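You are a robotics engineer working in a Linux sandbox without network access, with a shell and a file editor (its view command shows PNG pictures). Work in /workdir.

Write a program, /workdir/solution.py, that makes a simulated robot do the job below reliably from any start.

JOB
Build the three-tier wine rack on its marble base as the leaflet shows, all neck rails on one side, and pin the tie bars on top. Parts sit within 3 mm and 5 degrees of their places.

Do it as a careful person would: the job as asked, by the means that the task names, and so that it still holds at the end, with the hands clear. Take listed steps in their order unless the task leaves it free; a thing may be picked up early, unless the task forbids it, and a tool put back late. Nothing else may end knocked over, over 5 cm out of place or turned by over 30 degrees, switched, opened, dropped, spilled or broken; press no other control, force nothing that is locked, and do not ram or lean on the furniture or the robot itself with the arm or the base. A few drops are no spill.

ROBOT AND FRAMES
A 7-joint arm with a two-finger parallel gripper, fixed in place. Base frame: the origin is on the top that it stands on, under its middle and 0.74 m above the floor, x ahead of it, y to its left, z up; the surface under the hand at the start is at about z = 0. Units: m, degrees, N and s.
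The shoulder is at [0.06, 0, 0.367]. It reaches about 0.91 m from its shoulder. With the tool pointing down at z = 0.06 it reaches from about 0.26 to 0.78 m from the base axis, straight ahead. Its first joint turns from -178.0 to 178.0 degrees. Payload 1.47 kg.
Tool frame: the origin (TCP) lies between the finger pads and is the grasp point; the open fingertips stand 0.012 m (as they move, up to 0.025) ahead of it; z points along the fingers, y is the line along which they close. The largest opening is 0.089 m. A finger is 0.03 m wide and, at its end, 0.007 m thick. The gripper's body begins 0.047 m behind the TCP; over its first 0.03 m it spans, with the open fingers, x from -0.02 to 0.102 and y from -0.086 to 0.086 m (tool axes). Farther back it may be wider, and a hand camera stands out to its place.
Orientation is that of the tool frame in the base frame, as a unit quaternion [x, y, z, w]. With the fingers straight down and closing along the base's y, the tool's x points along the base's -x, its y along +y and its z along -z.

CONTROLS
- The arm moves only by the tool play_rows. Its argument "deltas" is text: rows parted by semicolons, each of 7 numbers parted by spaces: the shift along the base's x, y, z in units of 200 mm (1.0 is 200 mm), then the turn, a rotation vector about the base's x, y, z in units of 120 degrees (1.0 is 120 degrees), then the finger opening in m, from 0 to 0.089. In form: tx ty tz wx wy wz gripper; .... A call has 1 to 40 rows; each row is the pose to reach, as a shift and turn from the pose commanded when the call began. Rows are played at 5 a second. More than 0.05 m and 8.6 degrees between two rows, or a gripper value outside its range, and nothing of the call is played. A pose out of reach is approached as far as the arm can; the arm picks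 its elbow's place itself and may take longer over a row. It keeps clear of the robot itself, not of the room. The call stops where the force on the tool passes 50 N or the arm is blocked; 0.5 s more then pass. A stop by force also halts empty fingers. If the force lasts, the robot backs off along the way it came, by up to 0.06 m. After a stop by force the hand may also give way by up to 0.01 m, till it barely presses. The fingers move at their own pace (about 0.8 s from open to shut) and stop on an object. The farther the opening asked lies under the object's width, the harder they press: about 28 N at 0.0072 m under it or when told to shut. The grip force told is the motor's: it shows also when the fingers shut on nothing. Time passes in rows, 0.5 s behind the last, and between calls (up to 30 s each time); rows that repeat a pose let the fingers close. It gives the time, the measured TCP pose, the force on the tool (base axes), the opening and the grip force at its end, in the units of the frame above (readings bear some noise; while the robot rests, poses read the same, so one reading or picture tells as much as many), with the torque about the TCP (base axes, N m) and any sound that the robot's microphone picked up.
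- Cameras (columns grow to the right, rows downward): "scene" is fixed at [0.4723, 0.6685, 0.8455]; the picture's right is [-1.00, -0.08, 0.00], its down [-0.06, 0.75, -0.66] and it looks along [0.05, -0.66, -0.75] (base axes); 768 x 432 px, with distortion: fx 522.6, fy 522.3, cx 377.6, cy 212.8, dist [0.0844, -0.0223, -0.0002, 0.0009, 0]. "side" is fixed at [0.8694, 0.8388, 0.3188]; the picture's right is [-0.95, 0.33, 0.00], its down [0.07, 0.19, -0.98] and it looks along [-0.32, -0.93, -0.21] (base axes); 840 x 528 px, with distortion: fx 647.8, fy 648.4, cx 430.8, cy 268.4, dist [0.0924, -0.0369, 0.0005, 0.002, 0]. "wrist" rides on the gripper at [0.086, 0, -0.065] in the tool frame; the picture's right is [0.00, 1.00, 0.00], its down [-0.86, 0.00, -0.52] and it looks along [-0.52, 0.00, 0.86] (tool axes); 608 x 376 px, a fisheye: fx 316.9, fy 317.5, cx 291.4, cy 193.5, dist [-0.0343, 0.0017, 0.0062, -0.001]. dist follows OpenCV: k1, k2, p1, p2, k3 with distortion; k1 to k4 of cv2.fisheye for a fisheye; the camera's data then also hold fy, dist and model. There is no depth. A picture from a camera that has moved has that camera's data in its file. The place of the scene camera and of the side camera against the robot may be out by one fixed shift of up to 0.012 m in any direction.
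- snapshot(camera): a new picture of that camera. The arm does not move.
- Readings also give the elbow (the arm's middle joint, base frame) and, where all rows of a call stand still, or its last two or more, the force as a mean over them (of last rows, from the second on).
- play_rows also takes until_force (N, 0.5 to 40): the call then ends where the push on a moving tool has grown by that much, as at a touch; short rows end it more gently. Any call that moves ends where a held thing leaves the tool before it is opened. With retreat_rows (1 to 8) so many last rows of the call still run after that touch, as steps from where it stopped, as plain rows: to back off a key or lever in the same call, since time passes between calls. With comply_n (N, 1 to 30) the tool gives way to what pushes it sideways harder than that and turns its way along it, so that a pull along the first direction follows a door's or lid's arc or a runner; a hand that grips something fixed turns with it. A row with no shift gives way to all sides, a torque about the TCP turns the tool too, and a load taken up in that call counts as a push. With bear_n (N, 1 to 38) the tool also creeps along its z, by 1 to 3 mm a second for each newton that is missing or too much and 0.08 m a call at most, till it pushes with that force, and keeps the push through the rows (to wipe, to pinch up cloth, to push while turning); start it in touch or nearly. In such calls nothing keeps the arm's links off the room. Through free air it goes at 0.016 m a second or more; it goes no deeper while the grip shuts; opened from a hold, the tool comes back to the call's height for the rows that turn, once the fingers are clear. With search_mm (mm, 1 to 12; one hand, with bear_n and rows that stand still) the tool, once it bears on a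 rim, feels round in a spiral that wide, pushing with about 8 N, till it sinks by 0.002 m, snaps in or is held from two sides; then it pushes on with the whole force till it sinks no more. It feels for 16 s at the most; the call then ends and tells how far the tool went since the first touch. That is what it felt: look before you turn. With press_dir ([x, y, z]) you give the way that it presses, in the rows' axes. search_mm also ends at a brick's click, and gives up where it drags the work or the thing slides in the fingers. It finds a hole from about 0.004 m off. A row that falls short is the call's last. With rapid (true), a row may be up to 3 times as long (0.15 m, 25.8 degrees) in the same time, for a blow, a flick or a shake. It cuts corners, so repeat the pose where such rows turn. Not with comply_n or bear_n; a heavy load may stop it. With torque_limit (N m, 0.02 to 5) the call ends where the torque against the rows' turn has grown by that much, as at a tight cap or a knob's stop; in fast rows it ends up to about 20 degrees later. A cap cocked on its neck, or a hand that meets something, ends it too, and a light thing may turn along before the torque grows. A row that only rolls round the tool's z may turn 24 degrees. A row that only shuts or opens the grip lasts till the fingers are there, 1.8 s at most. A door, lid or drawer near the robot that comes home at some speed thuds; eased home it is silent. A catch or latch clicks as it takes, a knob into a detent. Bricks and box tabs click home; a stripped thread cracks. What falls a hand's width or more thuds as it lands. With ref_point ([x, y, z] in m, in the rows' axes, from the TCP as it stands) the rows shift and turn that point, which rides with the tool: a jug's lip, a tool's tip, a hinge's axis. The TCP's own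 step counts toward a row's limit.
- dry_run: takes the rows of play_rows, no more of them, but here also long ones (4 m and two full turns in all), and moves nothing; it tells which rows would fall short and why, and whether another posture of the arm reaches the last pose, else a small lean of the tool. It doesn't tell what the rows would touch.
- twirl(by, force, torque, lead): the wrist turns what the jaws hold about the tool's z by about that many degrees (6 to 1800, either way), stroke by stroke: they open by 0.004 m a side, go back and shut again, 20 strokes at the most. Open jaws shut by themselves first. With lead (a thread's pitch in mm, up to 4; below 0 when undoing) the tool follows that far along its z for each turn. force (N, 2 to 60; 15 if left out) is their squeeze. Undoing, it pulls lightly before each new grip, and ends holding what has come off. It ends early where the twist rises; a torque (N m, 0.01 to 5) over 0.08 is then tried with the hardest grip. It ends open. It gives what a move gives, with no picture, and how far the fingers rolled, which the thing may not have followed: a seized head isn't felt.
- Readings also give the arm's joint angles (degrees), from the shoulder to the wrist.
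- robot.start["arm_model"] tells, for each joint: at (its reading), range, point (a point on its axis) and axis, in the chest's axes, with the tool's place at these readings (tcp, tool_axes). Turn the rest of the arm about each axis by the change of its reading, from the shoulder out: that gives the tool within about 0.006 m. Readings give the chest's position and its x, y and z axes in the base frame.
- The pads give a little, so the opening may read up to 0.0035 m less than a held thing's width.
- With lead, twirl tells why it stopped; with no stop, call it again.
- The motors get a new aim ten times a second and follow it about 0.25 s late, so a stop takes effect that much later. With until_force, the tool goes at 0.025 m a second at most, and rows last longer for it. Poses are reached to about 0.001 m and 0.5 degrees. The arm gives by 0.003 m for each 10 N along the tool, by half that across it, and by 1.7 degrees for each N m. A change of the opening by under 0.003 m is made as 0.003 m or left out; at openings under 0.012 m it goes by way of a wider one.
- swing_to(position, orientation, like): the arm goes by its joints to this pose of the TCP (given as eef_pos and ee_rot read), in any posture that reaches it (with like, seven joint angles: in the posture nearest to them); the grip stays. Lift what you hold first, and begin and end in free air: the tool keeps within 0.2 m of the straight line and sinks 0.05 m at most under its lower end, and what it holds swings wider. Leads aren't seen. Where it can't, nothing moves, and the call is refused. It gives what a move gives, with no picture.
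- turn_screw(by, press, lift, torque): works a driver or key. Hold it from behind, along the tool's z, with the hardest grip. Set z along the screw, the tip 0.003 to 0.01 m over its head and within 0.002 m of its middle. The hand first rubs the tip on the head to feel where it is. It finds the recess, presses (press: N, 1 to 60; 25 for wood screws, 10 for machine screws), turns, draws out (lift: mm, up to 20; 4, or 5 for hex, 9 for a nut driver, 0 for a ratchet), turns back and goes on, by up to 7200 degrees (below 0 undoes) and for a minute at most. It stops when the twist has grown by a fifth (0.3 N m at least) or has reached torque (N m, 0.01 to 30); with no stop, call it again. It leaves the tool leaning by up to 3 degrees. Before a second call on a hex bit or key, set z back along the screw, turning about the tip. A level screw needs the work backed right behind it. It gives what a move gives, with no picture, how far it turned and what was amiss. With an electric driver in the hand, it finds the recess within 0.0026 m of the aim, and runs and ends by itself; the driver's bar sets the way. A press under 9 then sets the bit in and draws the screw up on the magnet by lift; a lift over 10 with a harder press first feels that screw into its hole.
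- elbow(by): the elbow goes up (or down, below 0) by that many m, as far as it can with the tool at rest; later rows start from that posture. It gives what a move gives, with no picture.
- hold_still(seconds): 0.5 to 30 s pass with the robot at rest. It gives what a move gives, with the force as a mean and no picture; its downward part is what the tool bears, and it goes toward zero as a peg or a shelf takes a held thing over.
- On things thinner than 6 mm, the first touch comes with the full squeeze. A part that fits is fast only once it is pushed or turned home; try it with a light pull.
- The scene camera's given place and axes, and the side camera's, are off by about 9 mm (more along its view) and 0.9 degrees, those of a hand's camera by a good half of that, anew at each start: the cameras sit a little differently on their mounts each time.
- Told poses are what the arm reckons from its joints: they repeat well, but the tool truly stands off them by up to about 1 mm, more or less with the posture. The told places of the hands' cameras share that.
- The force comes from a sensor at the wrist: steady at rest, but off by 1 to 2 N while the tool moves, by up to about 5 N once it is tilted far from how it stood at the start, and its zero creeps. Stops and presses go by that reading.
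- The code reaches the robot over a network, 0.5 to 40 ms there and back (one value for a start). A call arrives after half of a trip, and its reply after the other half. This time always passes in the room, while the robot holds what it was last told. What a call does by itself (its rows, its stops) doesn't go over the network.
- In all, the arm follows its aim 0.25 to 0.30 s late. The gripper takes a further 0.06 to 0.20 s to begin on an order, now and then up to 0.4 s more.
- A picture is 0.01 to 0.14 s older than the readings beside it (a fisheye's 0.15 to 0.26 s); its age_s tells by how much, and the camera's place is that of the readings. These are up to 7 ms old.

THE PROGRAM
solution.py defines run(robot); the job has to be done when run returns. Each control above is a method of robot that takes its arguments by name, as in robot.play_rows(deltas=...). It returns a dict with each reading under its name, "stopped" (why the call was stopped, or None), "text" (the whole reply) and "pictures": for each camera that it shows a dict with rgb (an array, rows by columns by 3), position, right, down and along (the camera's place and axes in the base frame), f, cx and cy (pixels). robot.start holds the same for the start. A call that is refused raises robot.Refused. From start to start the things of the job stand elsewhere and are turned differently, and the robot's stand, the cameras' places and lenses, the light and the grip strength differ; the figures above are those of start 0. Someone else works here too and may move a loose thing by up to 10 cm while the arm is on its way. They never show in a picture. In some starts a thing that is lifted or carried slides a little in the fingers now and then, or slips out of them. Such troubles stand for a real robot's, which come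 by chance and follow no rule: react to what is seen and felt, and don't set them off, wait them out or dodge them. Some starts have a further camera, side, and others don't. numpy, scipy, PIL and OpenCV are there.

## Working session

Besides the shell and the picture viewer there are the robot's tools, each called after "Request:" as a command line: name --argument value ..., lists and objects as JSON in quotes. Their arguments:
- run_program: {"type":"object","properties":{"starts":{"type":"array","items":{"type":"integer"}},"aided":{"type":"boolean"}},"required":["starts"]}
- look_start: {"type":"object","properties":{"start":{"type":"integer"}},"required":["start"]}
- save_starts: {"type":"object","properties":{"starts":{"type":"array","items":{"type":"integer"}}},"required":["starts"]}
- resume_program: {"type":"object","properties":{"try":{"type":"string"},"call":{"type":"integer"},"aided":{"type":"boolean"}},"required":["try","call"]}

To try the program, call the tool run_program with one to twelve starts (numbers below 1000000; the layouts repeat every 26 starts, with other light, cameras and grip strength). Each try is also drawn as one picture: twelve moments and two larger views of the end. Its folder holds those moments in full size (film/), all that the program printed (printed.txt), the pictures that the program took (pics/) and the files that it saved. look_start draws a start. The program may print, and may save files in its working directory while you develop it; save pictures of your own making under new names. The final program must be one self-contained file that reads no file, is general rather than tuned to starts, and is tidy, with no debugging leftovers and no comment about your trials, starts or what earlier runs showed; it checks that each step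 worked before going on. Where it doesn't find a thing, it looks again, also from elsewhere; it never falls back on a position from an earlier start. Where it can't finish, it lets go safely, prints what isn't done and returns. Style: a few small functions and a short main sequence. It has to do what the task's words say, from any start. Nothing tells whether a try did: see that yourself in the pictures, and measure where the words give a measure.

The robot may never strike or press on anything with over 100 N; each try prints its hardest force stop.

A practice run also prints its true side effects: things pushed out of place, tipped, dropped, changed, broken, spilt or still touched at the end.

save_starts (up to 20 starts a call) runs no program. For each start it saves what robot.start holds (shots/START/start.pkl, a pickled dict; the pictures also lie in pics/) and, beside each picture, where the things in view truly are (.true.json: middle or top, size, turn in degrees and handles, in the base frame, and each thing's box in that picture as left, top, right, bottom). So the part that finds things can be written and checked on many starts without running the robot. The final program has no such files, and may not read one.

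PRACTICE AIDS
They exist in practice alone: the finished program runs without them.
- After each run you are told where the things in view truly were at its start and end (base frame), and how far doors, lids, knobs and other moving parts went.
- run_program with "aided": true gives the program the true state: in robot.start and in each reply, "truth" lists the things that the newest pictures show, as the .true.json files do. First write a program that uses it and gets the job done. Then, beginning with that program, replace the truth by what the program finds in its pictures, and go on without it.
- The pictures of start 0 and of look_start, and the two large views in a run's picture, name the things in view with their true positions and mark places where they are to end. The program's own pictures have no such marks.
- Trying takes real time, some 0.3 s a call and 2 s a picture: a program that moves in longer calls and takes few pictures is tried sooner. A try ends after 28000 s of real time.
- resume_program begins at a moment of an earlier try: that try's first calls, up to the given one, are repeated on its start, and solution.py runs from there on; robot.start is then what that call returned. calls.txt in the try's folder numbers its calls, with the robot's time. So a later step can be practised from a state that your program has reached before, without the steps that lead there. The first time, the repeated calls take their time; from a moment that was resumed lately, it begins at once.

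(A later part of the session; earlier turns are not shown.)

View /workdir/v/a.png

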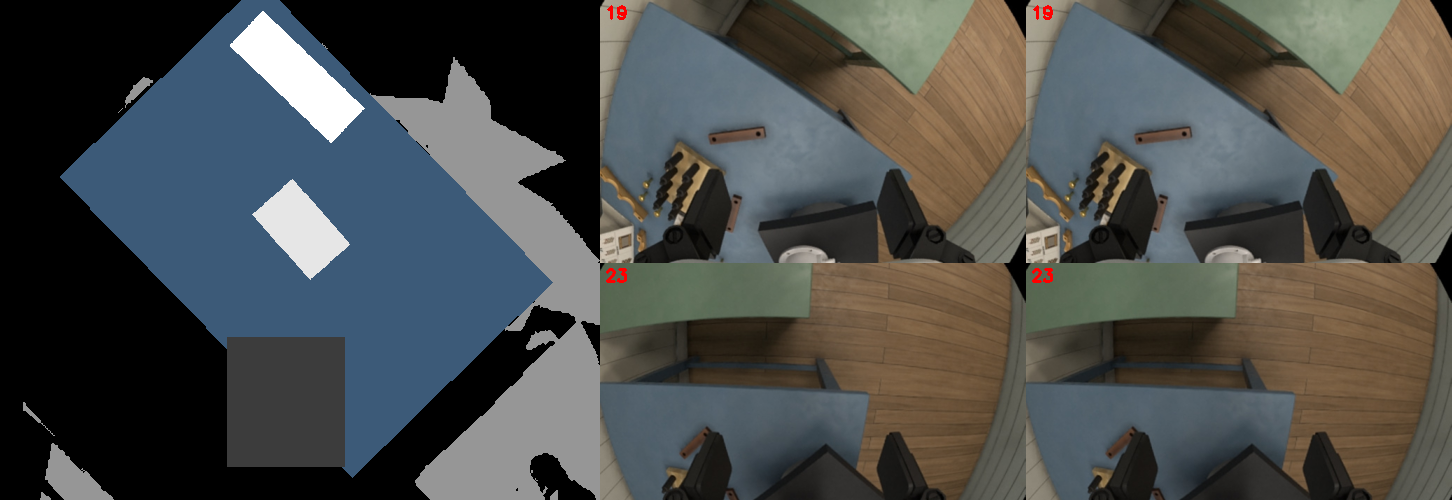

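```bash
cd /workdir; ls; wc -l src/*.py; cat src/a_base.py src/b_view.py src/c_fit.py
```

```text
ba0.py
build.py
cal.pkl
common.py
dev.py
explib.py
geo.py
m0.npy
meas.py
meas2.py
mont.py
pics
plot_layouts.py
runs
scenes.pkl
shots
solution.py
src
src_v0
start0
sub.py
t1.py
t2.py
t3.py
t4.py
t5.py
t6.py
t7.py
t8.py
t9.py
v
  150 src/a_base.py
   62 src/arm0.py
  134 src/b_view.py
   88 src/c_fit.py
  274 src/d_plan.py
  167 src/e_scene.py
   69 src/f_arm.py
  241 src/g_job.py
   69 src/z_dev.py
 1254 total
"""Builds the three-tier wine rack on its marble base, guided by the wrist camera and by touch."""
from dataclasses import dataclass
from functools import cache
from itertools import islice, product

import cv2
import numpy as np
from numpy.linalg import inv
from scipy.spatial import cKDTree
from scipy.spatial.transform import Rotation
from scipy.special import expit

MM = 0.001
UP = np.array([0.0, 0.0, 1.0])
FLAT = np.array([1.0, 1.0, 0.0])


class Setback(Exception):
    """A step did not work and may be tried afresh."""


class Lost(Setback):
    """A thing is no longer where it was believed to be."""

    def __init__(self, reason, thing):
        super().__init__(reason)
        self.thing = thing


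class Stuck(Exception):
    """The job cannot go on."""


# ---------------------------------------------------------------- frames

def turn(axis, degrees):
    """Pose turned about its x (0), y (1) or z (2) axis."""
    c, s = np.cos(np.radians(degrees)), np.sin(np.radians(degrees))
    i, j = (axis + 1) % 3, (axis + 2) % 3
    pose = np.eye(4)
    pose[i, i], pose[i, j], pose[j, i], pose[j, j] = c, -s, s, c
    return pose


def shift(offset, axes=np.eye(3)):
    pose = np.eye(4)
    pose[:3, :3], pose[:3, 3] = axes, offset
    return pose


def nudge(step, about=np.zeros(3)):
    """Motion by a shift (step[:3]) and a rotation vector (step[3:]) about a point."""
    return shift(about + step[:3], Rotation.from_rotvec(step[3:]).as_matrix()) @ shift(-about)


def apply(pose, points):
    return np.asarray(points) @ pose[:3, :3].T + pose[:3, 3]


def heading(vector):
    return np.degrees(np.arctan2(vector[1], vector[0]))


def length(vectors):
    return np.linalg.norm(vectors, axis=-1)


def apart(a, b):
    """Distance (m) and angle (degrees) between two poses."""
    cosine = (np.sum(a[:3, :3] * b[:3, :3]) - 1) / 2
    return length(a[:3, 3] - b[:3, 3]), np.degrees(np.arccos(np.clip(cosine, -1, 1)))


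# ---------------------------------------------------------------- the parts

def dense(line, step):
    """The polyline with points at most a step apart."""
    line = np.array(line, float)
    pieces = [np.linspace(a, b, int(length(b - a) / step) + 2)[:-1] for a, b in zip(line, line[1:])]
    return np.concatenate(pieces + [line[-1:]])


def block(size_x, size_y, height, step=8):
    """Shapes are stacks of closed rings, sized in mm, with the origin in the middle of the foot."""
    ring = dense(np.array([(-1, -1), (1, -1), (1, 1), (-1, 1), (-1, -1)]) * [size_x / 2, size_y / 2], step)
    return MM * np.array([np.insert(ring, 2, z, axis=1) for z in (0, height)])


def lathe(*profile):
    angle = np.linspace(0, 2 * np.pi, 25)
    return MM * np.array([np.c_[r * np.cos(angle), r * np.sin(angle), 0 * angle + z] for r, z in dense(profile, 12)])


def rail(half_notch, depth):
    """A rail's shape and its notched top face."""
    radius = (half_notch ** 2 + depth ** 2) / (2 * depth)
    x = np.linspace(-half_notch, half_notch, 13)
    z = 40 - depth + radius - np.sqrt(radius ** 2 - x ** 2)
    top = dense([(-118, 40), *zip(x - 43, z), *zip(x + 43, z), (118, 40)], 8)
    side = np.r_[top, dense([(118, 40), (118, 0), (-118, 0), (-118, 40)], 8)]
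    rings = MM * np.array([np.insert(side, 1, y, axis=1) for y in (-11, 11)])
    return rings, rings[:, :len(top)].swapaxes(0, 1)


class Kind:
    """A sort of part; its face is the surface whose outline shows best while it stands upright."""

    def __init__(self, name, colour, rings, face=None, holes=(), is_round=False):
        self.name, self.colour, self.rings, self.is_round = name, colour, rings, is_round
        self.face = rings if face is None else face
        self.size = np.ptp(rings, axis=(0, 1))
        self.holes = np.array([(x * MM, 0, self.size[2]) for x in holes])


BASE = Kind('marble base', 'pale', block(260, 160, 20), block(259, 159, 18.9)[1:])
HOLDER = Kind('post holder', 'wood', block(200, 148, 22), block(200, 148, 22)[1:])
NECK = Kind('neck rail', 'wood', *rail(15, 10), holes=(-102, 102))
BELLY = Kind('belly rail', 'wood', *rail(35, 22), holes=(-102, 102))
BAR = Kind('tie bar', 'brown', block(138, 24, 14), holes=(-55, 55))
POST = Kind('post', 'black', lathe((2.8, 0), (5, 3), (5, 15), (11, 15), (11, 77), (5, 77), (5, 89), (2.8, 92)),
            is_round=True)
PIN = Kind('pin', 'brass', lathe((2.8, 0), (5, 3), (5, 29.5), (10.5, 29.5), (10.5, 40.5), (7.2, 44)), is_round=True)
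LEAFLET = Kind('leaflet', 'pale', block(420, 302, 2))
RIM = lathe((5.4, 0))[0]
SOCKETS = MM * np.array(list(product((-78, -26, 26, 78), (-52, 0, 52), (7,))))


@dataclass(eq=False)
class Thing:
    kind: Kind
    pose: np.ndarray

    @property
    def points(self):
        return apply(self.pose, self.kind.rings).reshape(-1, 3)

    @property
    def middle(self):
        return apply(self.pose, UP * self.kind.size[2] / 2)

    @property
    def upright(self):
        return self.pose[2, 2] > 0.8

    @property
    def figure(self):
        """The shape that pictures are compared with, in the thing's own frame."""
        return self.kind.face if self.upright else self.kind.rings


# ---------------------------------------------------------------- pictures

FINGER = ((0, 7, 25), (0, 7, 6), (0, 12, 4), (0, 14, -12), (4, 22, -18), (4, 35, -32), (4, 43, -62))  # inner, outer, z
CONTRAST = {'pale': (1, 0, 0), 'wood': (1, 0, -1), 'brown': (1.5, -0.8, -1), 'brass': (0.4, 0, -1),
            'black': (-0.4, -0.4, -0.2)}
ON_TABLE = np.diag([0.02, 0.02, 0, 0, 0, 0.1])
FIXED = np.zeros((6, 6))
GAMMA = 1.7


def fingers(opening):
    """The shapes of both fingers in the tool frame."""
    drawn_back = 0.055 - np.sqrt(0.055 ** 2 - (opening / 2 - 0.009) ** 2)
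    rings = MM * np.array([[(-15, a, z), (-15, b, z), (15, b, z), (15, a, z), (-15, a, z)] for a, b, z in FINGER])
    rings += [0, opening / 2, -drawn_back]
    return rings, rings * [1, -1, 1]


def sample(image, pixels):
    """The image's values at an array of pixel positions."""
    shape = pixels.shape[:-1]
    grid = np.float32(pixels).reshape(shape[0], -1, 2)
    return cv2.remap(image, grid, None, cv2.INTER_LINEAR).reshape(shape + image.shape[2:])


def paint(canvas, rings):
    """Fills the silhouette of a shape whose rings are given in pixels."""
    rings = np.int32(np.round(rings * 16))
    quads = np.stack([rings[:-1, :-1], rings[:-1, 1:], rings[1:, 1:], rings[1:, :-1]], 2).reshape(-1, 4, 2)
    for polygon in (rings[0], rings[-1], *quads):
        cv2.fillPoly(canvas, [polygon], 1, shift=4)
    return canvas


def grow(mask, cells):
    return cv2.dilate(np.uint8(mask), cv2.getStructuringElement(cv2.MORPH_ELLIPSE, (2 * cells + 1,) * 2))


def tones(rgb):
    """Lightness, warmth and greenness on a log scale."""
    red, green, blue = np.moveaxis(np.log(rgb + 6), -1, 0)
    return np.stack([green, red - blue, green - (red + blue) / 2], -1)


class Camera:
    """What all wrist pictures share: the table's tones as a colour reference and the correction of the mount."""

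    def __init__(self, picture):
        found = tones(cv2.blur(np.float32(picture['rgb']), (5, 5))).reshape(-1, 3)
        found = found[found[:, 0] > 3.9]
        self.table = np.median(found[found[:, 1] < np.percentile(found[:, 1], 5) + 0.17], 0)
        self.mount = np.eye(4)


class View:
    """One picture of the wrist camera; its crowd are the things that may hide each other in it."""

    def __init__(self, camera, picture, tool, opening):
        self.camera, self.tool, self.opening, self.crowd = camera, tool, opening, []
        axes = np.array([picture['right'], picture['down'], picture['along']]).T
        self.told = shift(picture['position'], Rotation.from_matrix(axes).as_matrix())
        self.focus = np.array([picture['f'], picture['fy']])
        self.centre = np.array([picture['cx'], picture['cy']])
        self.angles = np.linspace(0, 1.5, 300)
        self.radii = self.angles * np.polyval([*picture['dist'][::-1], 1], self.angles ** 2)
        self.rgb = cv2.GaussianBlur(np.float32(picture['rgb']), (0, 0), 0.6)
        self.mask()

    @property
    def pose(self):
        return self.told @ self.camera.mount

    def mask(self):
        """Blanks out the rim of the lens and the fingers."""
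        rows, columns = np.indices(self.rgb.shape[:2])
        hidden = np.uint8(np.hypot(columns - self.centre[0], rows - self.centre[1]) > 1.01 * self.focus[0])
        hidden[[0, -1]] = hidden[:, [0, -1]] = 1
        for finger in fingers(self.opening):
            paint(hidden, self.project(apply(self.tool, finger)))
        self.sight = 1 - grow(hidden, 5)

    def project(self, points):
        local = apply(inv(self.pose), points)
        off_axis = length(local[..., :2]) + 1e-12
        radius = np.interp(np.arctan2(off_axis, local[..., 2]), self.angles, self.radii)
        return self.centre + self.focus * local[..., :2] * (radius / off_axis)[..., None]

    def in_sight(self, pixels):
        return sample(self.sight, pixels) > 0

    def unhidden(self, points, thing):
        """Which of the thing's points do not lie behind the box of another one."""
        clear = np.ones(len(points), bool)
        for other in set(self.crowd) - {thing}:
            start = (points - other.middle) @ other.pose[:3, :3]
            way = (self.told[:3, 3] - points) @ other.pose[:3, :3] + 1e-9
            middle, half = -start / way, np.abs(other.kind.size / 2 / way)
            clear &= (middle - half).max(1, initial=0) > (middle + half).min(1, initial=1)
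        return clear

    def likeness(self, colour, pixels):
        """From 0 to 1, how well these pixels suit a material."""
        light, warm, green = np.moveaxis(tones(sample(self.rgb, pixels)) - self.camera.table, -1, 0)
        table = expit((0.2 - warm) / 0.03) * expit((0.45 - light) / 0.05) * expit((0.08 - green) / 0.015)
        black = expit((-0.4 - light) / 0.1) * expit((0.58 - warm) / 0.04)
        brown = expit((-0.03 - green) / 0.01) * expit((0.15 - light) / 0.08)
        others = {'pale': expit((light + 0.1) / 0.08) * expit((0.54 - warm) / 0.03),
                  'wood': expit((warm - 0.53) / 0.04) * expit(green / 0.012) * expit((light + 0.5) / 0.2),
                  'brown': brown, 'black': black, 'brass': (1 - black) * (1 - brown)}
        return table if colour == 'table' else (1 - table) * others[colour]


def outline(view, thing, zoom=4):
    """Pixels in sight along the thing's expected outline and holes, their outward normals and their points in space."""
    points = apply(thing.pose, thing.figure)
    pixels = view.project(points)
    low, high = np.clip([pixels.min((0, 1)) - 2, pixels.max((0, 1)) + 2], 0, view.rgb.shape[1::-1])
    canvas = paint(np.zeros(np.int32((high - low) * zoom + 1)[::-1], np.uint8), (pixels - low) * zoom)
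    points = points.reshape(-1, 3)
    for hole in thing.kind.holes if thing.upright else ():
        rim = apply(thing.pose, hole + RIM)
        cv2.fillPoly(canvas, [np.int32((view.project(rim) - low) * zoom * 16)], 0, shift=4)
        points = np.r_[points, rim]
    lines = [c[:, 0] for c in cv2.findContours(canvas, cv2.RETR_LIST, cv2.CHAIN_APPROX_NONE)[0] if len(c) > 30]
    if not lines:
        return np.zeros((0, 2)), np.zeros((0, 2)), np.zeros((0, 3))
    edge = np.concatenate([c[::6] for c in lines]) / zoom + low
    along = np.concatenate([(np.roll(c, -5, 0) - np.roll(c, 5, 0))[::6] for c in lines])
    normals = along[:, ::-1] * [-1, 1] / np.maximum(length(along), 1)[:, None]
    points = points[cKDTree(view.project(points)).query(edge)[1]]
    seen = view.in_sight(edge) & view.unhidden(points, thing)
    return edge[seen], normals[seen], points[seen]


def edges(view, thing, reach):
    """For each outline point: its place, its normal and how many pixels out the pictured edge lies (nan if none)."""
    pixels, normals, points = outline(view, thing)
    if not len(pixels):
        return points, normals, np.zeros(0)
    steps, out = np.arange(-reach, reach + 0.1, 0.5), normals[:, None]
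    line = pixels[:, None] + steps[:, None] * out
    inner, outer = sample(view.rgb, line - 0.75 * out), sample(view.rgb, line + 0.75 * out)
    fall = (inner ** GAMMA - outer ** GAMMA) @ CONTRAST[thing.kind.colour]
    fall /= GAMMA * (inner.mean((1, 2))[:, None] + 1) ** (GAMMA - 1)
    before, here, after = fall[:, :-2], fall[:, 1:-1], fall[:, 2:]
    plausible = (0.15 + view.likeness(thing.kind.colour, line - 2 * out)) * (1 - 0.5 * (steps / reach) ** 2)
    merit = here * (here > before) * (here >= after) * plausible[:, 1:-1]
    best = np.arange(len(merit)), merit.argmax(1)
    offsets = steps[best[1] + 1] + 0.25 * (after - before)[best] / np.maximum((2 * here - before - after)[best], 1e-6)
    return points, normals, np.where(merit[best] > 4, offsets, np.nan)


def fit(views, groups, reaches=(8, 5, 3, 2), freedom=ON_TABLE, mount_freedom=FIXED):
    """Moves each rigid group of things, and the camera's mount, until the outlines lie on the pictured edges."""
    moved = np.zeros(6 * len(groups) + 6)
    for reach in reaches:
        stiffness, pull = np.eye(len(moved)), -moved
        pivots = [np.mean([thing.middle for thing in group], 0) for group in groups]
        for view, (k, group) in product(views, enumerate(groups)):
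            points, normals, offsets = map(np.concatenate, zip(*(edges(view, thing, reach) for thing in group)))
            points, normals, offsets = (a[np.isfinite(offsets)] for a in (points, normals, offsets))
            flow = (view.project(points[:, None] + 1e-5 * np.eye(3)) - view.project(points)[:, None]) / 1e-5
            slope = np.sum(flow * normals[:, None], -1)
            axes, eye = view.pose[:3, :3], view.pose[:3, 3]
            rows = np.c_[np.c_[slope, np.cross(points - pivots[k], slope)] @ freedom,
                         -np.c_[slope @ axes, np.cross(points - eye, slope) @ axes] @ mount_freedom]
            weighted = 0.04 * rows.T / (1 + (offsets / (0.3 * reach)) ** 2)
            columns = np.r_[6 * k:6 * k + 6, -6:0]
            stiffness[np.ix_(columns, columns)] += weighted @ rows
            pull[columns] += weighted @ offsets
        step = np.linalg.solve(stiffness, pull)
        moved += step
        for group, pivot, own in zip(groups, pivots, step.reshape(-1, 6)):
            for thing in group:
                thing.pose = nudge(freedom @ own, pivot) @ thing.pose
        views[0].camera.mount = views[0].camera.mount @ nudge(mount_freedom @ step[-6:])


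def match(views, thing, trust=0):
    """Share of the thing's outline that lies on pictured edges; it tends to the trust where little is in sight."""
    offsets = np.concatenate([edges(view, thing, 3)[2] for view in views])
    return (np.sum(np.abs(offsets) < 1.2) + 10 * trust) / (len(offsets) + 10)


def is_gone(view, thing):
    """Whether the view shows bare table where the thing ought to be."""
    half = UP * thing.kind.size / 2
    pixels = view.project(apply(thing.pose, half + (thing.figure - half) * (1 - 0.012 / thing.kind.size)))
    seen = view.in_sight(pixels)
    return np.sum(view.likeness('table', pixels)[seen] > 0.5) > 0.22 * seen.sum() + 0.04 * seen.size


def overhead(views, colour, centre, half, z, cell):
    """A level grid and its likeness to the material, with most weight on the views that see a cell squarely."""
    axis = np.arange(-half, half, cell)
    grid = np.stack(np.meshgrid(centre[0] + axis, centre[1] + axis, z), -1)[:, :, 0]
    total, weights = 0, 0.003
    for view in views:
        pixels, eye = view.project(grid), view.pose[:3, 3]
        weight = view.in_sight(pixels) * ((eye[2] - z) / length(grid - eye)) ** 6
        total, weights = total + weight * view.likeness(colour, pixels), weights + weight
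    return grid, total / weights


def sightings(views, kind, posture, centre, half, count, cell=0.003):
    """The likeliest places of a kind of thing, found by sweeping its plan over the table."""
    shape = apply(posture, Thing(kind, posture).figure)
    grid, evidence = overhead(views, kind.colour, centre, half, shape[..., 2].max() - 0.008 * kind.is_round, cell)
    radius = length(shape[..., :2]).max()
    middle = int(radius / cell) + 4
    best, best_yaw = np.zeros((2, *evidence.shape))
    for yaw in np.arange(0, 180 if posture[2, 2] > 0.8 else 360, np.degrees(2 * cell / radius)):
        plan = paint(np.zeros((2 * middle + 1,) * 2, np.uint8), apply(turn(2, yaw), shape)[..., :2] / cell + middle)
        ring = grow(plan, 2) - plan
        score = cv2.filter2D(evidence, -1, plan / plan.sum() - ring / ring.sum())
        best_yaw[score > best] = yaw
        best = np.maximum(best, score)
    peaks = np.argwhere((best == cv2.dilate(best, np.ones((9, 9)))) & (best > 0.2))
    peaks = sorted(map(tuple, peaks), key=lambda peak: -best[peak])[:count]
    return [Thing(kind, shift(grid[peak] * FLAT) @ turn(2, best_yaw[peak]) @ posture) for peak in peaks]
```

```bash
cd /workdir; cat src/d_plan.py
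```

```text
# ---------------------------------------------------------------- reach and clearance

SHOULDER = np.array([0.06, 0.0, 0.367])
UPPER_ARM, FOREARM, HAND, WRIST_OFFSET = 0.298, 0.351, 0.247, 0.076
FINGERTIP, WIDE_OPEN = 0.025, 0.089
DOWN = turn(0, 180)
STAND = [Thing(Kind('plate', 'black', block(434, 350, 36)), shift([-0.08, 0.0425, 0.066])),
         Thing(Kind('pedestal', 'black', lathe((135, 0), (135, 15)), is_round=True), np.eye(4))]


def polar(pose):
    """A tool pose as seen from the first joint: bearing, radius, height, twist and the two parts of the tilt."""
    offset = pose[:3, 3] - SHOULDER
    axes = (turn(2, -heading(offset)) @ pose)[:3, :3]
    tilt = np.array([axes[1, 2], -axes[0, 2], 0])
    tilt *= np.arctan2(length(tilt), -axes[2, 2]) / (length(tilt) + 1e-12)
    twist = heading([axes[0, 0] - axes[1, 1], axes[1, 0] + axes[0, 1]])
    return np.array([heading(offset), length(offset[:2]), pose[2, 3], twist, *tilt[:2]])


def from_polar(bearing, radius, z, twist, tilt_x=0.0, tilt_y=0.0):
    place = nudge(np.array([radius, 0, z, tilt_x, tilt_y, 0]))
    return shift(SHOULDER * FLAT) @ turn(2, bearing) @ place @ turn(2, twist) @ DOWN


def sweep(start, end, step=0.04):
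    """Poses round the first joint from one polar pose to another, close enough together to be rows."""
    change = np.abs(end - start)
    way = np.hypot(np.radians(change[0]) * max(start[1], end[1]), length(change[1:3]))
    tilting = np.degrees(length(change[4:])) + change[3] * max(length(start[4:]), length(end[4:]))
    rotation = np.hypot(np.sum((end - start)[[0, 3]]), tilting) + 0.2 * tilting
    return [from_polar(*q) for q in np.linspace(start, end, int(max(way / step, rotation / 7.8) + 1.999))[1:]]


def route(poses, step=0.04):
    """Rows through these poses."""
    return [row for a, b in zip(poses, poses[1:]) for row in sweep(polar(a), polar(b), step)]


def wrist(pose):
    flange = pose[:3, 3] - HAND * pose[:3, 2]
    inward = pose[:3, :2] @ ((SHOULDER - flange) @ pose[:3, :2])
    return flange + WRIST_OFFSET * inward / length(inward)


def strain(pose):
    """A cost for how awkward a pose is for the arm; infinite where it is out of reach."""
    span, (bearing, _, _, twist, _, _) = length(wrist(pose) - SHOULDER), polar(pose)
    if not (0.148 < span < 0.641 and abs(twist) < 140 and -150 < bearing < 125 and pose[2, 2] < -0.62):
        return np.inf
    return 15 * max(span - 0.61, 0) + 8 * max(0.21 - span, 0) + 0.2 * (twist / 90) ** 2


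def at_ease(pose, farthest=1.0):
    """The pose drawn in or out until the arm can swing round there, with the wrist no farther out than this."""
    outward = turn(2, polar(pose)[0])[:3, 0]
    for _ in range(4):
        arm = wrist(pose) - SHOULDER
        change = min(np.clip(arm @ outward, 0.25, farthest) - arm @ outward, 0.62 - length(arm))
        pose = shift(change * outward) @ pose
    return pose


@cache
def hand_balls(opening):
    """The hand as balls (x, y, z, radius) in the tool frame."""
    pads = [(x * MM, y, z, max(-z - 0.015, 0) / 12)
            for finger in fingers(opening) for _, y, z in finger[:, :2].reshape(-1, 3) for x in (-15, -7, 0, 7, 15)]
    camera = product((45, 68, 90), (-30, 0, 30), (-62, -90), (19,))
    body = product((0,), (-22, 0, 22), (-92, -125), (43,))
    neck = product((0,), (0,), (-160, -200, -240), (50,))
    return np.r_[pads, MM * np.array([*camera, *body, *neck])]


def arm_balls(pose, opening):
    """Hand and forearm as balls in the base frame, with the elbow up."""
    centre, hand = wrist(pose), hand_balls(round(opening, 3))
    span = length(SHOULDER - centre)
    back = (SHOULDER - centre) / span
    rise = (UP - back * back[2]) / length(UP - back * back[2])
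    angle = np.arccos(np.clip((FOREARM ** 2 + span ** 2 - UPPER_ARM ** 2) / (2 * FOREARM * span), -1, 1))
    forearm = [(*centre + far * (back * np.cos(angle) + rise * np.sin(angle)), 0.075) for far in (0, 0.06, 0.12, 0.2)]
    return np.r_[np.c_[apply(pose, hand[:, :3]), hand[:, 3]], forearm]


def largest_patch(mask):
    """The map with only its largest solid patch left."""
    labels = cv2.connectedComponents(cv2.morphologyEx(np.uint8(mask), cv2.MORPH_OPEN, np.ones((3, 3))))[1]
    if not labels.any():
        raise Setback('the table and its leaflet are not in sight')
    return labels == np.bincount(labels[labels > 0]).argmax()


def find_leaflet(views, places, backward):
    """The leaflet that covers these places on the table and leans back roughly toward this heading."""
    frames = [turn(2, backward - 90 + angle) for angle in range(-15, 16)]
    frame = max(frames, key=lambda turned: np.min((places - places.mean(0)) @ turned[:3, 1]))
    x, y, _ = apply(inv(frame), places).T
    middle = x.min() + LEAFLET.size[0] / 2 if x.mean() > 0 else x.max() - LEAFLET.size[0] / 2
    leaflet = Thing(LEAFLET, frame @ shift([middle, y.min(), 0.0055]) @ turn(0, 62) @ shift([0, LEAFLET.size[1] / 2, 0]))
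    fit(views, [[leaflet]], (12, 8, 5, 3, 2))
    return leaflet


class Room:
    """The leaflet, and maps of the distances to the table's edge, to whatever is not bare table and to the wall."""
    HALF, CELL = 1.3, 0.005

    def __init__(self, views, base):
        grid, table = overhead(views, 'table', np.zeros(2), self.HALF, 0, self.CELL)
        pale = overhead(views, 'pale', np.zeros(2), self.HALF, 0, self.CELL)[1]
        bare = largest_patch((table > 0.45) & (length(grid - STAND[0].middle) > 0.3))
        corners = cv2.boxPoints(cv2.minAreaRect(cv2.findNonZero(np.uint8(bare))))
        top = cv2.fillConvexPoly(np.zeros(bare.shape, np.uint8), np.int32(corners), 1) > 0
        on_base = (np.abs(apply(inv(base.pose), grid)) < BASE.size / 2 + 0.02).all(-1)
        tall = (pale > 0.3) & (table < 0.04) & ~on_base
        covered = largest_patch(tall & (grow(~top, 4) == 0))
        across = min(corners[1] - corners[0], corners[2] - corners[1], key=length)
        across *= np.sign(across @ (grid[covered].mean(0) - grid[top].mean(0))[:2])
        self.leaflet = find_leaflet(views, grid[covered], heading(across))
        self.edge, self.clutter = self.distances(~top), self.distances(table < 0.2)
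        self.wall = self.distances(tall & ~top & (length(grid) > 0.45))

    def distances(self, mask):
        return (cv2.distanceTransform(np.uint8(~mask), cv2.DIST_L2, 5) - 0.5) * np.float32(self.CELL)

    def read(self, distances, places):
        return sample(distances, (places[..., :2] + self.HALF) / self.CELL)


class Obstacles:
    """What the arm and its load have to stay clear of: the room, and things as boxes or cylinders."""

    def __init__(self, room, things):
        self.room, things = room, [*STAND, room.leaflet, *things]
        self.axes = np.concatenate([thing.pose[:3, :3] for thing in things], 1)
        self.middles = np.concatenate([thing.middle @ thing.pose[:3, :3] for thing in things])
        self.radii = np.array([thing.kind.size[0] / 2 * thing.kind.is_round for thing in things])
        self.halves = np.concatenate([thing.kind.size / 2 * (UP if thing.kind.is_round else 1) for thing in things])

    def distance(self, points):
        beyond = np.maximum(np.abs(points[:, :3] @ self.axes - self.middles) - self.halves, 0) ** 2
        squares = np.maximum(np.sqrt(beyond[:, ::3] + beyond[:, 1::3]) - self.radii, 0) ** 2 + beyond[:, 2::3]
        return np.minimum(np.sqrt(squares.min(1)), self.room.read(self.room.wall, points) - 0.01 - 0.1 * points[:, 2])

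    def clearance(self, pose, opening, load=np.zeros((0, 3))):
        """How near the arm comes to anything, with the points of a load in the tool frame."""
        balls = np.r_[arm_balls(pose, opening), np.insert(apply(pose, load), 3, 0, axis=1)]
        return np.min(np.minimum(self.distance(balls), balls[:, 2] + 0.001) - balls[:, 3])


def transit(start, end, obstacles, opening, load):
    """Rows of the lowest way from one pose to another that keeps well clear of the obstacles."""
    def gap(pose):
        return min(obstacles.clearance(pose, opening, load), 0.025)

    def climb(pose, height):
        steps = [shift(share * max(height - pose[2, 3], 0) * UP) @ pose for share in (1, 0.75, 0.5, 0.25)]
        return next((step for step in steps if strain(step) < np.inf and gap(step) >= gap(pose)), pose), steps[0]

    best_cost, best = np.inf, None
    for height in np.arange(min(start[2, 3], end[2, 3]), 0.55, 0.025):
        (up, over), (down, across) = climb(start, height), climb(end, height)
        for farthest in (0.62, 0.42, 0.28) if height < best_cost else ():
            corners = [start, up, at_ease(over, farthest), at_ease(across, farthest), down, end]
            gaps = np.array([gap(row) for row in [start] + route(corners, 0.02)])
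            cost = height + np.sum(0.002 + 5 * (0.025 - gaps))
            if cost < best_cost and gaps.min() > min(0.005, gaps[0] - 0.001, gaps[-1] - 0.001):
                best_cost, best = cost, corners
    if best is None:
        raise Setback('there is no clear way')
    return route(best)


# ---------------------------------------------------------------- grasps

LIFT, HOVER, RELEASE = 0.1, 0.045, 0.012
PITCHES = (0, -10, 10, -20, 20, -30, 30, -45, 45)
ASIDES = [np.zeros(3)] + [far * turn(2, angle)[:3, 0] for far in (0.04, 0.08) for angle in range(-120, 121, 40)]


@dataclass
class Plan:
    cost: float
    grip: np.ndarray  # the tool in the thing's frame
    opening: float
    aside: np.ndarray  # how far the hand swerves on its way in and out


def width(kind, grip):
    """How wide a part is between the jaws."""
    return kind.size[2 if abs(grip[2, 1]) > 0.7 else 1]


def rolled(kind, degrees):
    """A part turned about the x axis through its middle."""
    return shift(UP * kind.size / 2) @ turn(0, degrees) @ shift(-UP * kind.size / 2)


@cache
def spins(kind):
    """The turns that leave a kind of part looking the same."""
    turns = [turn(2, angle) for angle in range(0, 360, 15 if kind.is_round else 180)]
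    return turns + [spin @ rolled(kind, 180) for spin in turns if kind in (POST, BAR)]


@cache
def grips(kind):
    """Ways to hold a kind of part as (cost, distance from its middle, tool in the part's frame), cheapest first."""
    if kind.is_round:
        spots = {POST: ((0, 57, 0), (0, 66, 0)), PIN: ((0, 37, 0), (-6, 37, 0), (6, 37, 0))}[kind]
    else:
        x, _, z = kind.face[-1 if kind is BAR else ...].reshape(-1, 3).T / MM
        places = [side * far for far in (0, 10, 20, 35, 50, 70, 85, 100) for side in (1, -1) if far < x.max() - 15]
        spots = [(place, z[np.abs(x - place) < 16].mean() - (7 if kind is BAR else 10), 0) for place in places[1:]]
        spots += [(0, z.max() / 2, roll) for roll in (90, 180)]
    ways = [(0.015 * (abs(pitch) + abs(x) + roll) + 3 / (depth + 4), abs(x) * MM,
             rolled(kind, roll) @ shift([x * MM, 0, z * MM]) @ DOWN @ turn(1, pitch) @ shift(UP * (depth * MM - FINGERTIP)))
            for (x, z, roll), pitch, depth in product(spots, PITCHES, (-1.5, 2, 5, 9, 17))]
    return sorted(ways, key=lambda way: way[0])


def crowding(clearance):
    return np.inf if clearance < 0.0018 else 250 * max(0.007 - clearance, 0)


def way_out(thing, pose, aside):
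    """The hand's corner poses from a grasp up into free air."""
    swerve = [shift(0.022 * UP) @ pose, shift(0.035 * UP + aside) @ pose] if aside.any() else []
    return [pose, *swerve, shift(max(LIFT, thing.points[:, 2].max() + 0.05 - pose[2, 3]) * UP + aside) @ pose]


def best_pick(thing, grip, others, everything):
    """The best plan to take a thing with this grip or a like one, or None."""
    options = []
    for like in (spin @ grip for spin in spins(thing.kind)):
        pose = thing.pose @ like
        if pose[2, 2] < -0.6 and strain(pose) < np.inf:
            options += [(strain(pose) + 2 * abs(pose[2, 1]) + crowding(everything.clearance(pose, opening)), like, opening)
                        for opening in width(thing.kind, grip) + np.array([0.015, 0.01, 0.006])]
    for cost, like, opening in sorted((o for o in options if o[0] < np.inf), key=lambda o: o[0])[:6]:
        pose = thing.pose @ like
        for aside in ASIDES:
            if all(strain(step) < np.inf and everything.clearance(step, opening) > 0.0015
                   and others.distance(thing.points + (step - pose)[:3, 3]).min() > 0.003
                   for step in route(way_out(thing, pose, aside), 0.025) if step[2, 3] > pose[2, 3] + 0.0195):
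                return Plan(cost + 5 * length(aside), like, opening, aside)
    return None


def best_place(kind, goal, grip, others):
    """(cost, pose of the part) of the best way to set a part down at a goal with this grip."""
    options = [(np.inf, None)]
    for spin in spins(kind):
        pose = goal @ spin @ grip
        cost = max(strain(pose), strain(shift(HOVER * UP) @ pose)) if pose[2, 2] < -0.6 else np.inf
        if cost < np.inf:
            room = min(others.clearance(pose, width(kind, grip) + spare) for spare in (0, RELEASE))
            options.append((cost + crowding(room) / 8, goal @ spin))
    return min(options, key=lambda option: option[0])


def plan_move(room, thing, goal, others, off_centre=1.0, bound=np.inf):
    """The cheapest plan that takes a thing to a goal without touching the others, or None."""
    around, everything, best = Obstacles(room, others), Obstacles(room, [*others, thing]), None
    for cost, distance, grip in grips(thing.kind):
        plan = distance <= off_centre and cost < bound and best_pick(thing, grip, around, everything)
        if plan and cost + plan.cost < bound:
            plan.cost += cost + best_place(thing.kind, goal, grip, around)[0]
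            if plan.cost < bound:
                best, bound = plan, plan.cost
    return best
```

```bash
cd /workdir; cat src/e_scene.py src/f_arm.py
```

```text
# ---------------------------------------------------------------- what is where

NEEDED = {HOLDER: 1, NECK: 3, BELLY: 3, BAR: 2, POST: 8, PIN: 4}
GOOD_MATCH = {BASE: 0.55, HOLDER: 0.6, NECK: 0.72, BELLY: 0.72, BAR: 0.6, POST: 0.5, PIN: 0.6}
MOUNT_FREEDOM = np.diag([0.01, 0.01, 0.01, 0.02, 0.02, 0.02])
ANYHOW = np.diag([0.02, 0.02, 0.01, 0.3, 0.3, 0.1])
WHOLE_TABLE = np.array([0.3, 0, 0]), 0.9
OFF_CENTRE, AWKWARD = 0.025, 1.6
STANDING = np.eye(4)


def leaflet_order():
    """The parts in the order of building, each with its pose on the base."""
    corners, parts = list(product((-102, 102), (55, -55))), []
    for z in (20, 122, 224):
        parts += [(NECK, 0, 55, z), (BELLY, 0, -55, z)] + [(POST, x, y, z + 25) for x, y in corners if z < 224]
    parts += [(BAR, x, 0, 264) for x in (-102, 102)] + [(PIN, x, y, 248.5) for x, y in corners]
    return [(kind, shift(MM * np.array(place)) @ turn(2, 90 * (kind is BAR))) for kind, *place in parts]


SLOTS = leaflet_order()


def resting(kind, turned):
    """The pose of a part turned like this, resting on the table with its middle over the origin."""
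    thing = Thing(kind, turned)
    return shift(-thing.middle * FLAT - thing.points[:, 2].min() * UP) @ turned


def fallen_postures(kind):
    turns = {HOLDER: [], POST: [turn(1, 90)], PIN: [turn(1, 78), DOWN], BAR: [turn(0, 90)]}
    return [resting(kind, turned) for turned in turns.get(kind, [turn(0, roll) for roll in (45, 90, 135, 180)])]


class Scene:
    """The base, the parts built on it, and the things that stand loose."""

    def __init__(self, views):
        self.built, self.loose = [], []
        found = sightings(views, BASE, STANDING, *WHOLE_TABLE, 1, 0.006)
        if not found:
            raise Setback('the marble base is not in sight')
        self.base = found[0]
        self.calibrate(views, (16, 12, 8, 5, 3, 2, 2))
        self.room = Room(views, self.base)

    def calibrate(self, views, reaches):
        """Fits the camera's mount together with all known things."""
        fit(views, [[thing] for thing in self.others()], reaches, mount_freedom=MOUNT_FREEDOM)
        for view in views:
            view.mask()

    def others(self, thing=None):
        return [other for other in (self.base, *self.built, *self.loose) if other is not thing]

    def spare(self, kind):
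        return [thing for thing in self.loose if thing.kind is kind]

    def missing(self, kind):
        return NEEDED[kind] - sum(thing.kind is kind for thing in self.others())

    def rack(self):
        """The parts of the finished rack."""
        return [Thing(kind, self.base.pose @ pose) for kind, pose in SLOTS]

    def free_sockets(self):
        places = [holder.pose @ shift(socket) for holder in self.spare(HOLDER) for socket in SOCKETS]
        return [place for place in places if all(apart(place, thing.pose)[0] > 0.02 for thing in self.loose)]

    def is_vacant(self, thing):
        """Whether no known thing takes up the same space."""
        core = (thing.points + 3 * thing.middle) / 4
        return not any((np.abs(apply(inv(other.pose), core) - UP * other.kind.size / 2) < other.kind.size / 2)
                       .all(1).mean() > 0.5 for other in self.others())

    def take_stock(self, views, centre, half, held=None):
        """Forgets what these views contradict and searches them for whatever is not accounted for."""
        for view in views:
            view.crowd = self.others()
        if any(is_gone(view, self.base) for view in views):
            self.follow_base(views)
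        for thing in [thing for thing in self.loose if thing is not held]:
            fit(views, [[thing]], (3, 2), ON_TABLE / 10)
            if match(views, thing, trust=1) < 0.8 * GOOD_MATCH[thing.kind]:
                self.loose.remove(thing)
        for fallen, kind in product((False, True), NEEDED):
            if self.missing(kind):
                self.adopt(views, self.guesses(views, kind, fallen, centre, half), fallen)

    def guesses(self, views, kind, fallen, centre, half):
        """Where things of this kind may stand or lie: in the holder's sockets, on the table, the base or the holder."""
        found = [thing for posture in (fallen_postures(kind) if fallen else [STANDING] * (kind is not POST))
                 for thing in sightings(views, kind, posture, centre, half, 9 if half > 0.5 else 6)]
        for thing, slab in product(found, (self.base, *self.spare(HOLDER))):
            if (np.abs(apply(inv(slab.pose), thing.middle)) < slab.kind.size / 2)[:2].all():
                thing.pose = shift(UP * slab.kind.size) @ thing.pose
        found += [Thing(kind, place) for place in self.free_sockets() if kind.is_round and not fallen]
        return [thing for thing in found if self.room.read(self.room.edge, thing.middle[None]) > 0 and self.is_vacant(thing)]

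    def follow_base(self, views):
        """Finds the base where it has been moved to, with all that stands on it."""
        for found in sightings(views, BASE, STANDING, self.base.middle, 0.3, 1, 0.004):
            pose = min((found.pose @ spin for spin in spins(BASE)), key=lambda like: apart(like, self.base.pose)[1])
            for thing in (*self.built, self.base):
                thing.pose = pose @ inv(self.base.pose) @ thing.pose
            fit(views, [[self.base, *self.built]], (16, 12, 8, 5, 3, 2))

    def adopt(self, views, guesses, fallen):
        """Fits the guesses to the views and keeps the convincing ones, best first; fallen ones may also be propped up."""
        rated = []
        for view in views:
            view.crowd = self.others()
        for thing in guesses:
            fit(views, [[thing]])
            rated.append((match(views, thing), thing))
            if fallen:
                propped = Thing(thing.kind, thing.pose)
                fit(views, [[propped]], (8, 5, 3, 2, 2), ANYHOW)
                rated.append((match(views, propped) - 0.08 - (propped.points[:, 2].min() < -0.004), propped))
        for score, thing in sorted(rated, key=lambda pair: -pair[0]):
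            twin = {NECK: BELLY, BELLY: NECK}.get(thing.kind)
            if score > (0.5 if fallen else GOOD_MATCH[thing.kind]) and self.missing(thing.kind) and self.is_vacant(thing):
                if not twin or score > match(views, Thing(twin, thing.pose)) - 0.08 * fallen:
                    self.loose.append(thing)

    def cost_later(self, thing):
        """How awkward the thing would be to build in as the last of its kind."""
        last = max(k for k, (kind, _) in enumerate(SLOTS) if kind is thing.kind)
        *rack, goal = self.rack()[:last + 1]
        left = [other for other in self.loose if other.kind in (HOLDER, *(kind for kind, _ in SLOTS[last + 1:]))]
        plan = plan_move(self.room, thing, goal.pose, [self.base, *rack, *left], OFF_CENTRE, AWKWARD)
        return plan.cost if plan else AWKWARD

    def parking_places(self, thing, posture, count):
        """Places with room all round to set a thing down in this posture, the best first."""
        obstacles, shape = Obstacles(self.room, self.others(thing) + self.rack()), Thing(thing.kind, posture).points[::5]
        rated = []
        for bearing, radius, yaw in product(range(-126, 109, 6), np.arange(0.33, 0.64, 0.05), range(0, 360, 45)):
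            place = from_polar(bearing, radius, 0, yaw) @ DOWN
            points = apply(place, shape) * FLAT
            gap = min(self.room.read(self.room.clutter, points).min(), self.room.read(self.room.edge, points).min() / 3)
            if gap > 0.015:
                gap = min(gap, obstacles.distance(points).min(), obstacles.distance(points + 0.1 * UP).min() / 2, 0.05)
                rated += [(length(place[:3, 3] - thing.middle) + abs(radius - 0.48) - 20 * gap, place)] * int(gap > 0.015)
        return [place @ posture for _, place in sorted(rated, key=lambda pair: pair[0])[:count]]

    def plan_parking(self, thing):
        """(plan, place) that brings a thing nearer to standing upright in the open, or None.

        A rail on its side can only be righted by way of standing on its end.
        """
        kind, others = thing.kind, self.others(thing)

        def first_plan(part, places):
            plans = ((plan_move(self.room, part, place, others), place) for place in places)
            return next((pair for pair in plans if pair[0]), None)

        upright = self.parking_places(thing, STANDING, 24 * (kind is not POST)) + self.free_sockets() * kind.is_round
        upright = list(islice((place for place in upright if self.cost_later(Thing(kind, place)) < AWKWARD), 6))
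        if thing.upright or kind.is_round:
            return first_plan(thing, upright)
        on_end = (place for place in self.parking_places(thing, resting(kind, turn(1, 90)), 24)
                  if first_plan(Thing(kind, place), upright))
        lying = self.parking_places(thing, resting(kind, turn(0, 90)), 6)
        return first_plan(thing, upright) or first_plan(thing, islice(on_end, 8)) or first_plan(thing, lying)


# ---------------------------------------------------------------- the arm

class Arm:
    """The robot, moved by tool poses. Its load is the thing in the jaws, and its grip the tool in that thing's frame."""

    def __init__(self, robot):
        self.robot, self.jaws, self.load, self.grip = robot, WIDE_OPEN, None, None
        self.note(robot.start)
        self.aim = self.pose
        self.camera = Camera(self.picture())

    def note(self, reading):
        self.pose = shift(reading['eef_pos'], Rotation.from_quat(reading['ee_rot']).as_matrix())
        self.opening, self.joints = reading['opening'], reading['joint angles']
        if self.load:
            self.load.pose = self.pose @ inv(self.grip)

    def row(self, pose):
        turning = Rotation.from_matrix(pose[:3, :3] @ self.aim[:3, :3].T).as_rotvec(degrees=True)
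        return ' '.join(f'{value:.5f}' for value in (*(pose - self.aim)[:3, 3] / 0.2, *turning / 120, self.jaws))

    def play(self, poses, **guard):
        """Goes through the poses; returns whether it got to the last without the guard feeling a touch."""
        for chunk in (poses[first:first + 22] for first in range(0, len(poses), 22)):
            try:
                reading = self.robot.play_rows(deltas=';'.join(map(self.row, chunk)), **guard)
            except self.robot.Refused as refusal:
                raise Setback(f'a move was refused: {refusal}') from refusal
            self.note(reading)
            stop = reading['stopped'] or next((key for key in reading if key.startswith('out of reach')), '')
            self.aim = self.pose if stop else chunk[-1]
            if self.load and ('left the tool' in stop or self.opening < width(self.load.kind, self.grip) - 0.006):
                dropped, self.load = self.load, None
                raise Lost(f'the {dropped.kind.name} slipped out of the fingers', dropped)
            if 'as much as was asked' in stop:
                return False
            if stop:
                raise Setback(stop)
        return True

    def move(self, *poses, step=0.015, **guard):
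        """Goes straight through these corner poses and comes to rest."""
        return self.play(route([self.aim, *poses], step) + [poses[-1]] * 2, **guard)

    def set_jaws(self, opening):
        self.jaws = opening
        self.play([self.aim] * 3)

    def raise_elbow(self):
        if abs(self.joints[2]) > 25:
            self.note(self.robot.elbow(by=0.3))
            self.play([self.aim] * 2)

    def unwind(self, pose):
        """Goes to the pose from a wrist that may be turned by half a turn, the way that the last joint allows."""
        start = polar(self.aim)
        start[3] -= 360 * round((start[3] + self.joints[6]) / 360)
        self.play(sweep(start, polar(pose)))
        self.raise_elbow()

    def picture(self):
        return self.robot.snapshot(camera='wrist')['pictures']['wrist']

    def look(self):
        """A view from where the arm rests in free air, which is also where later rows count from."""
        self.aim = self.pose
        return View(self.camera, self.picture(), self.pose, self.opening)
```

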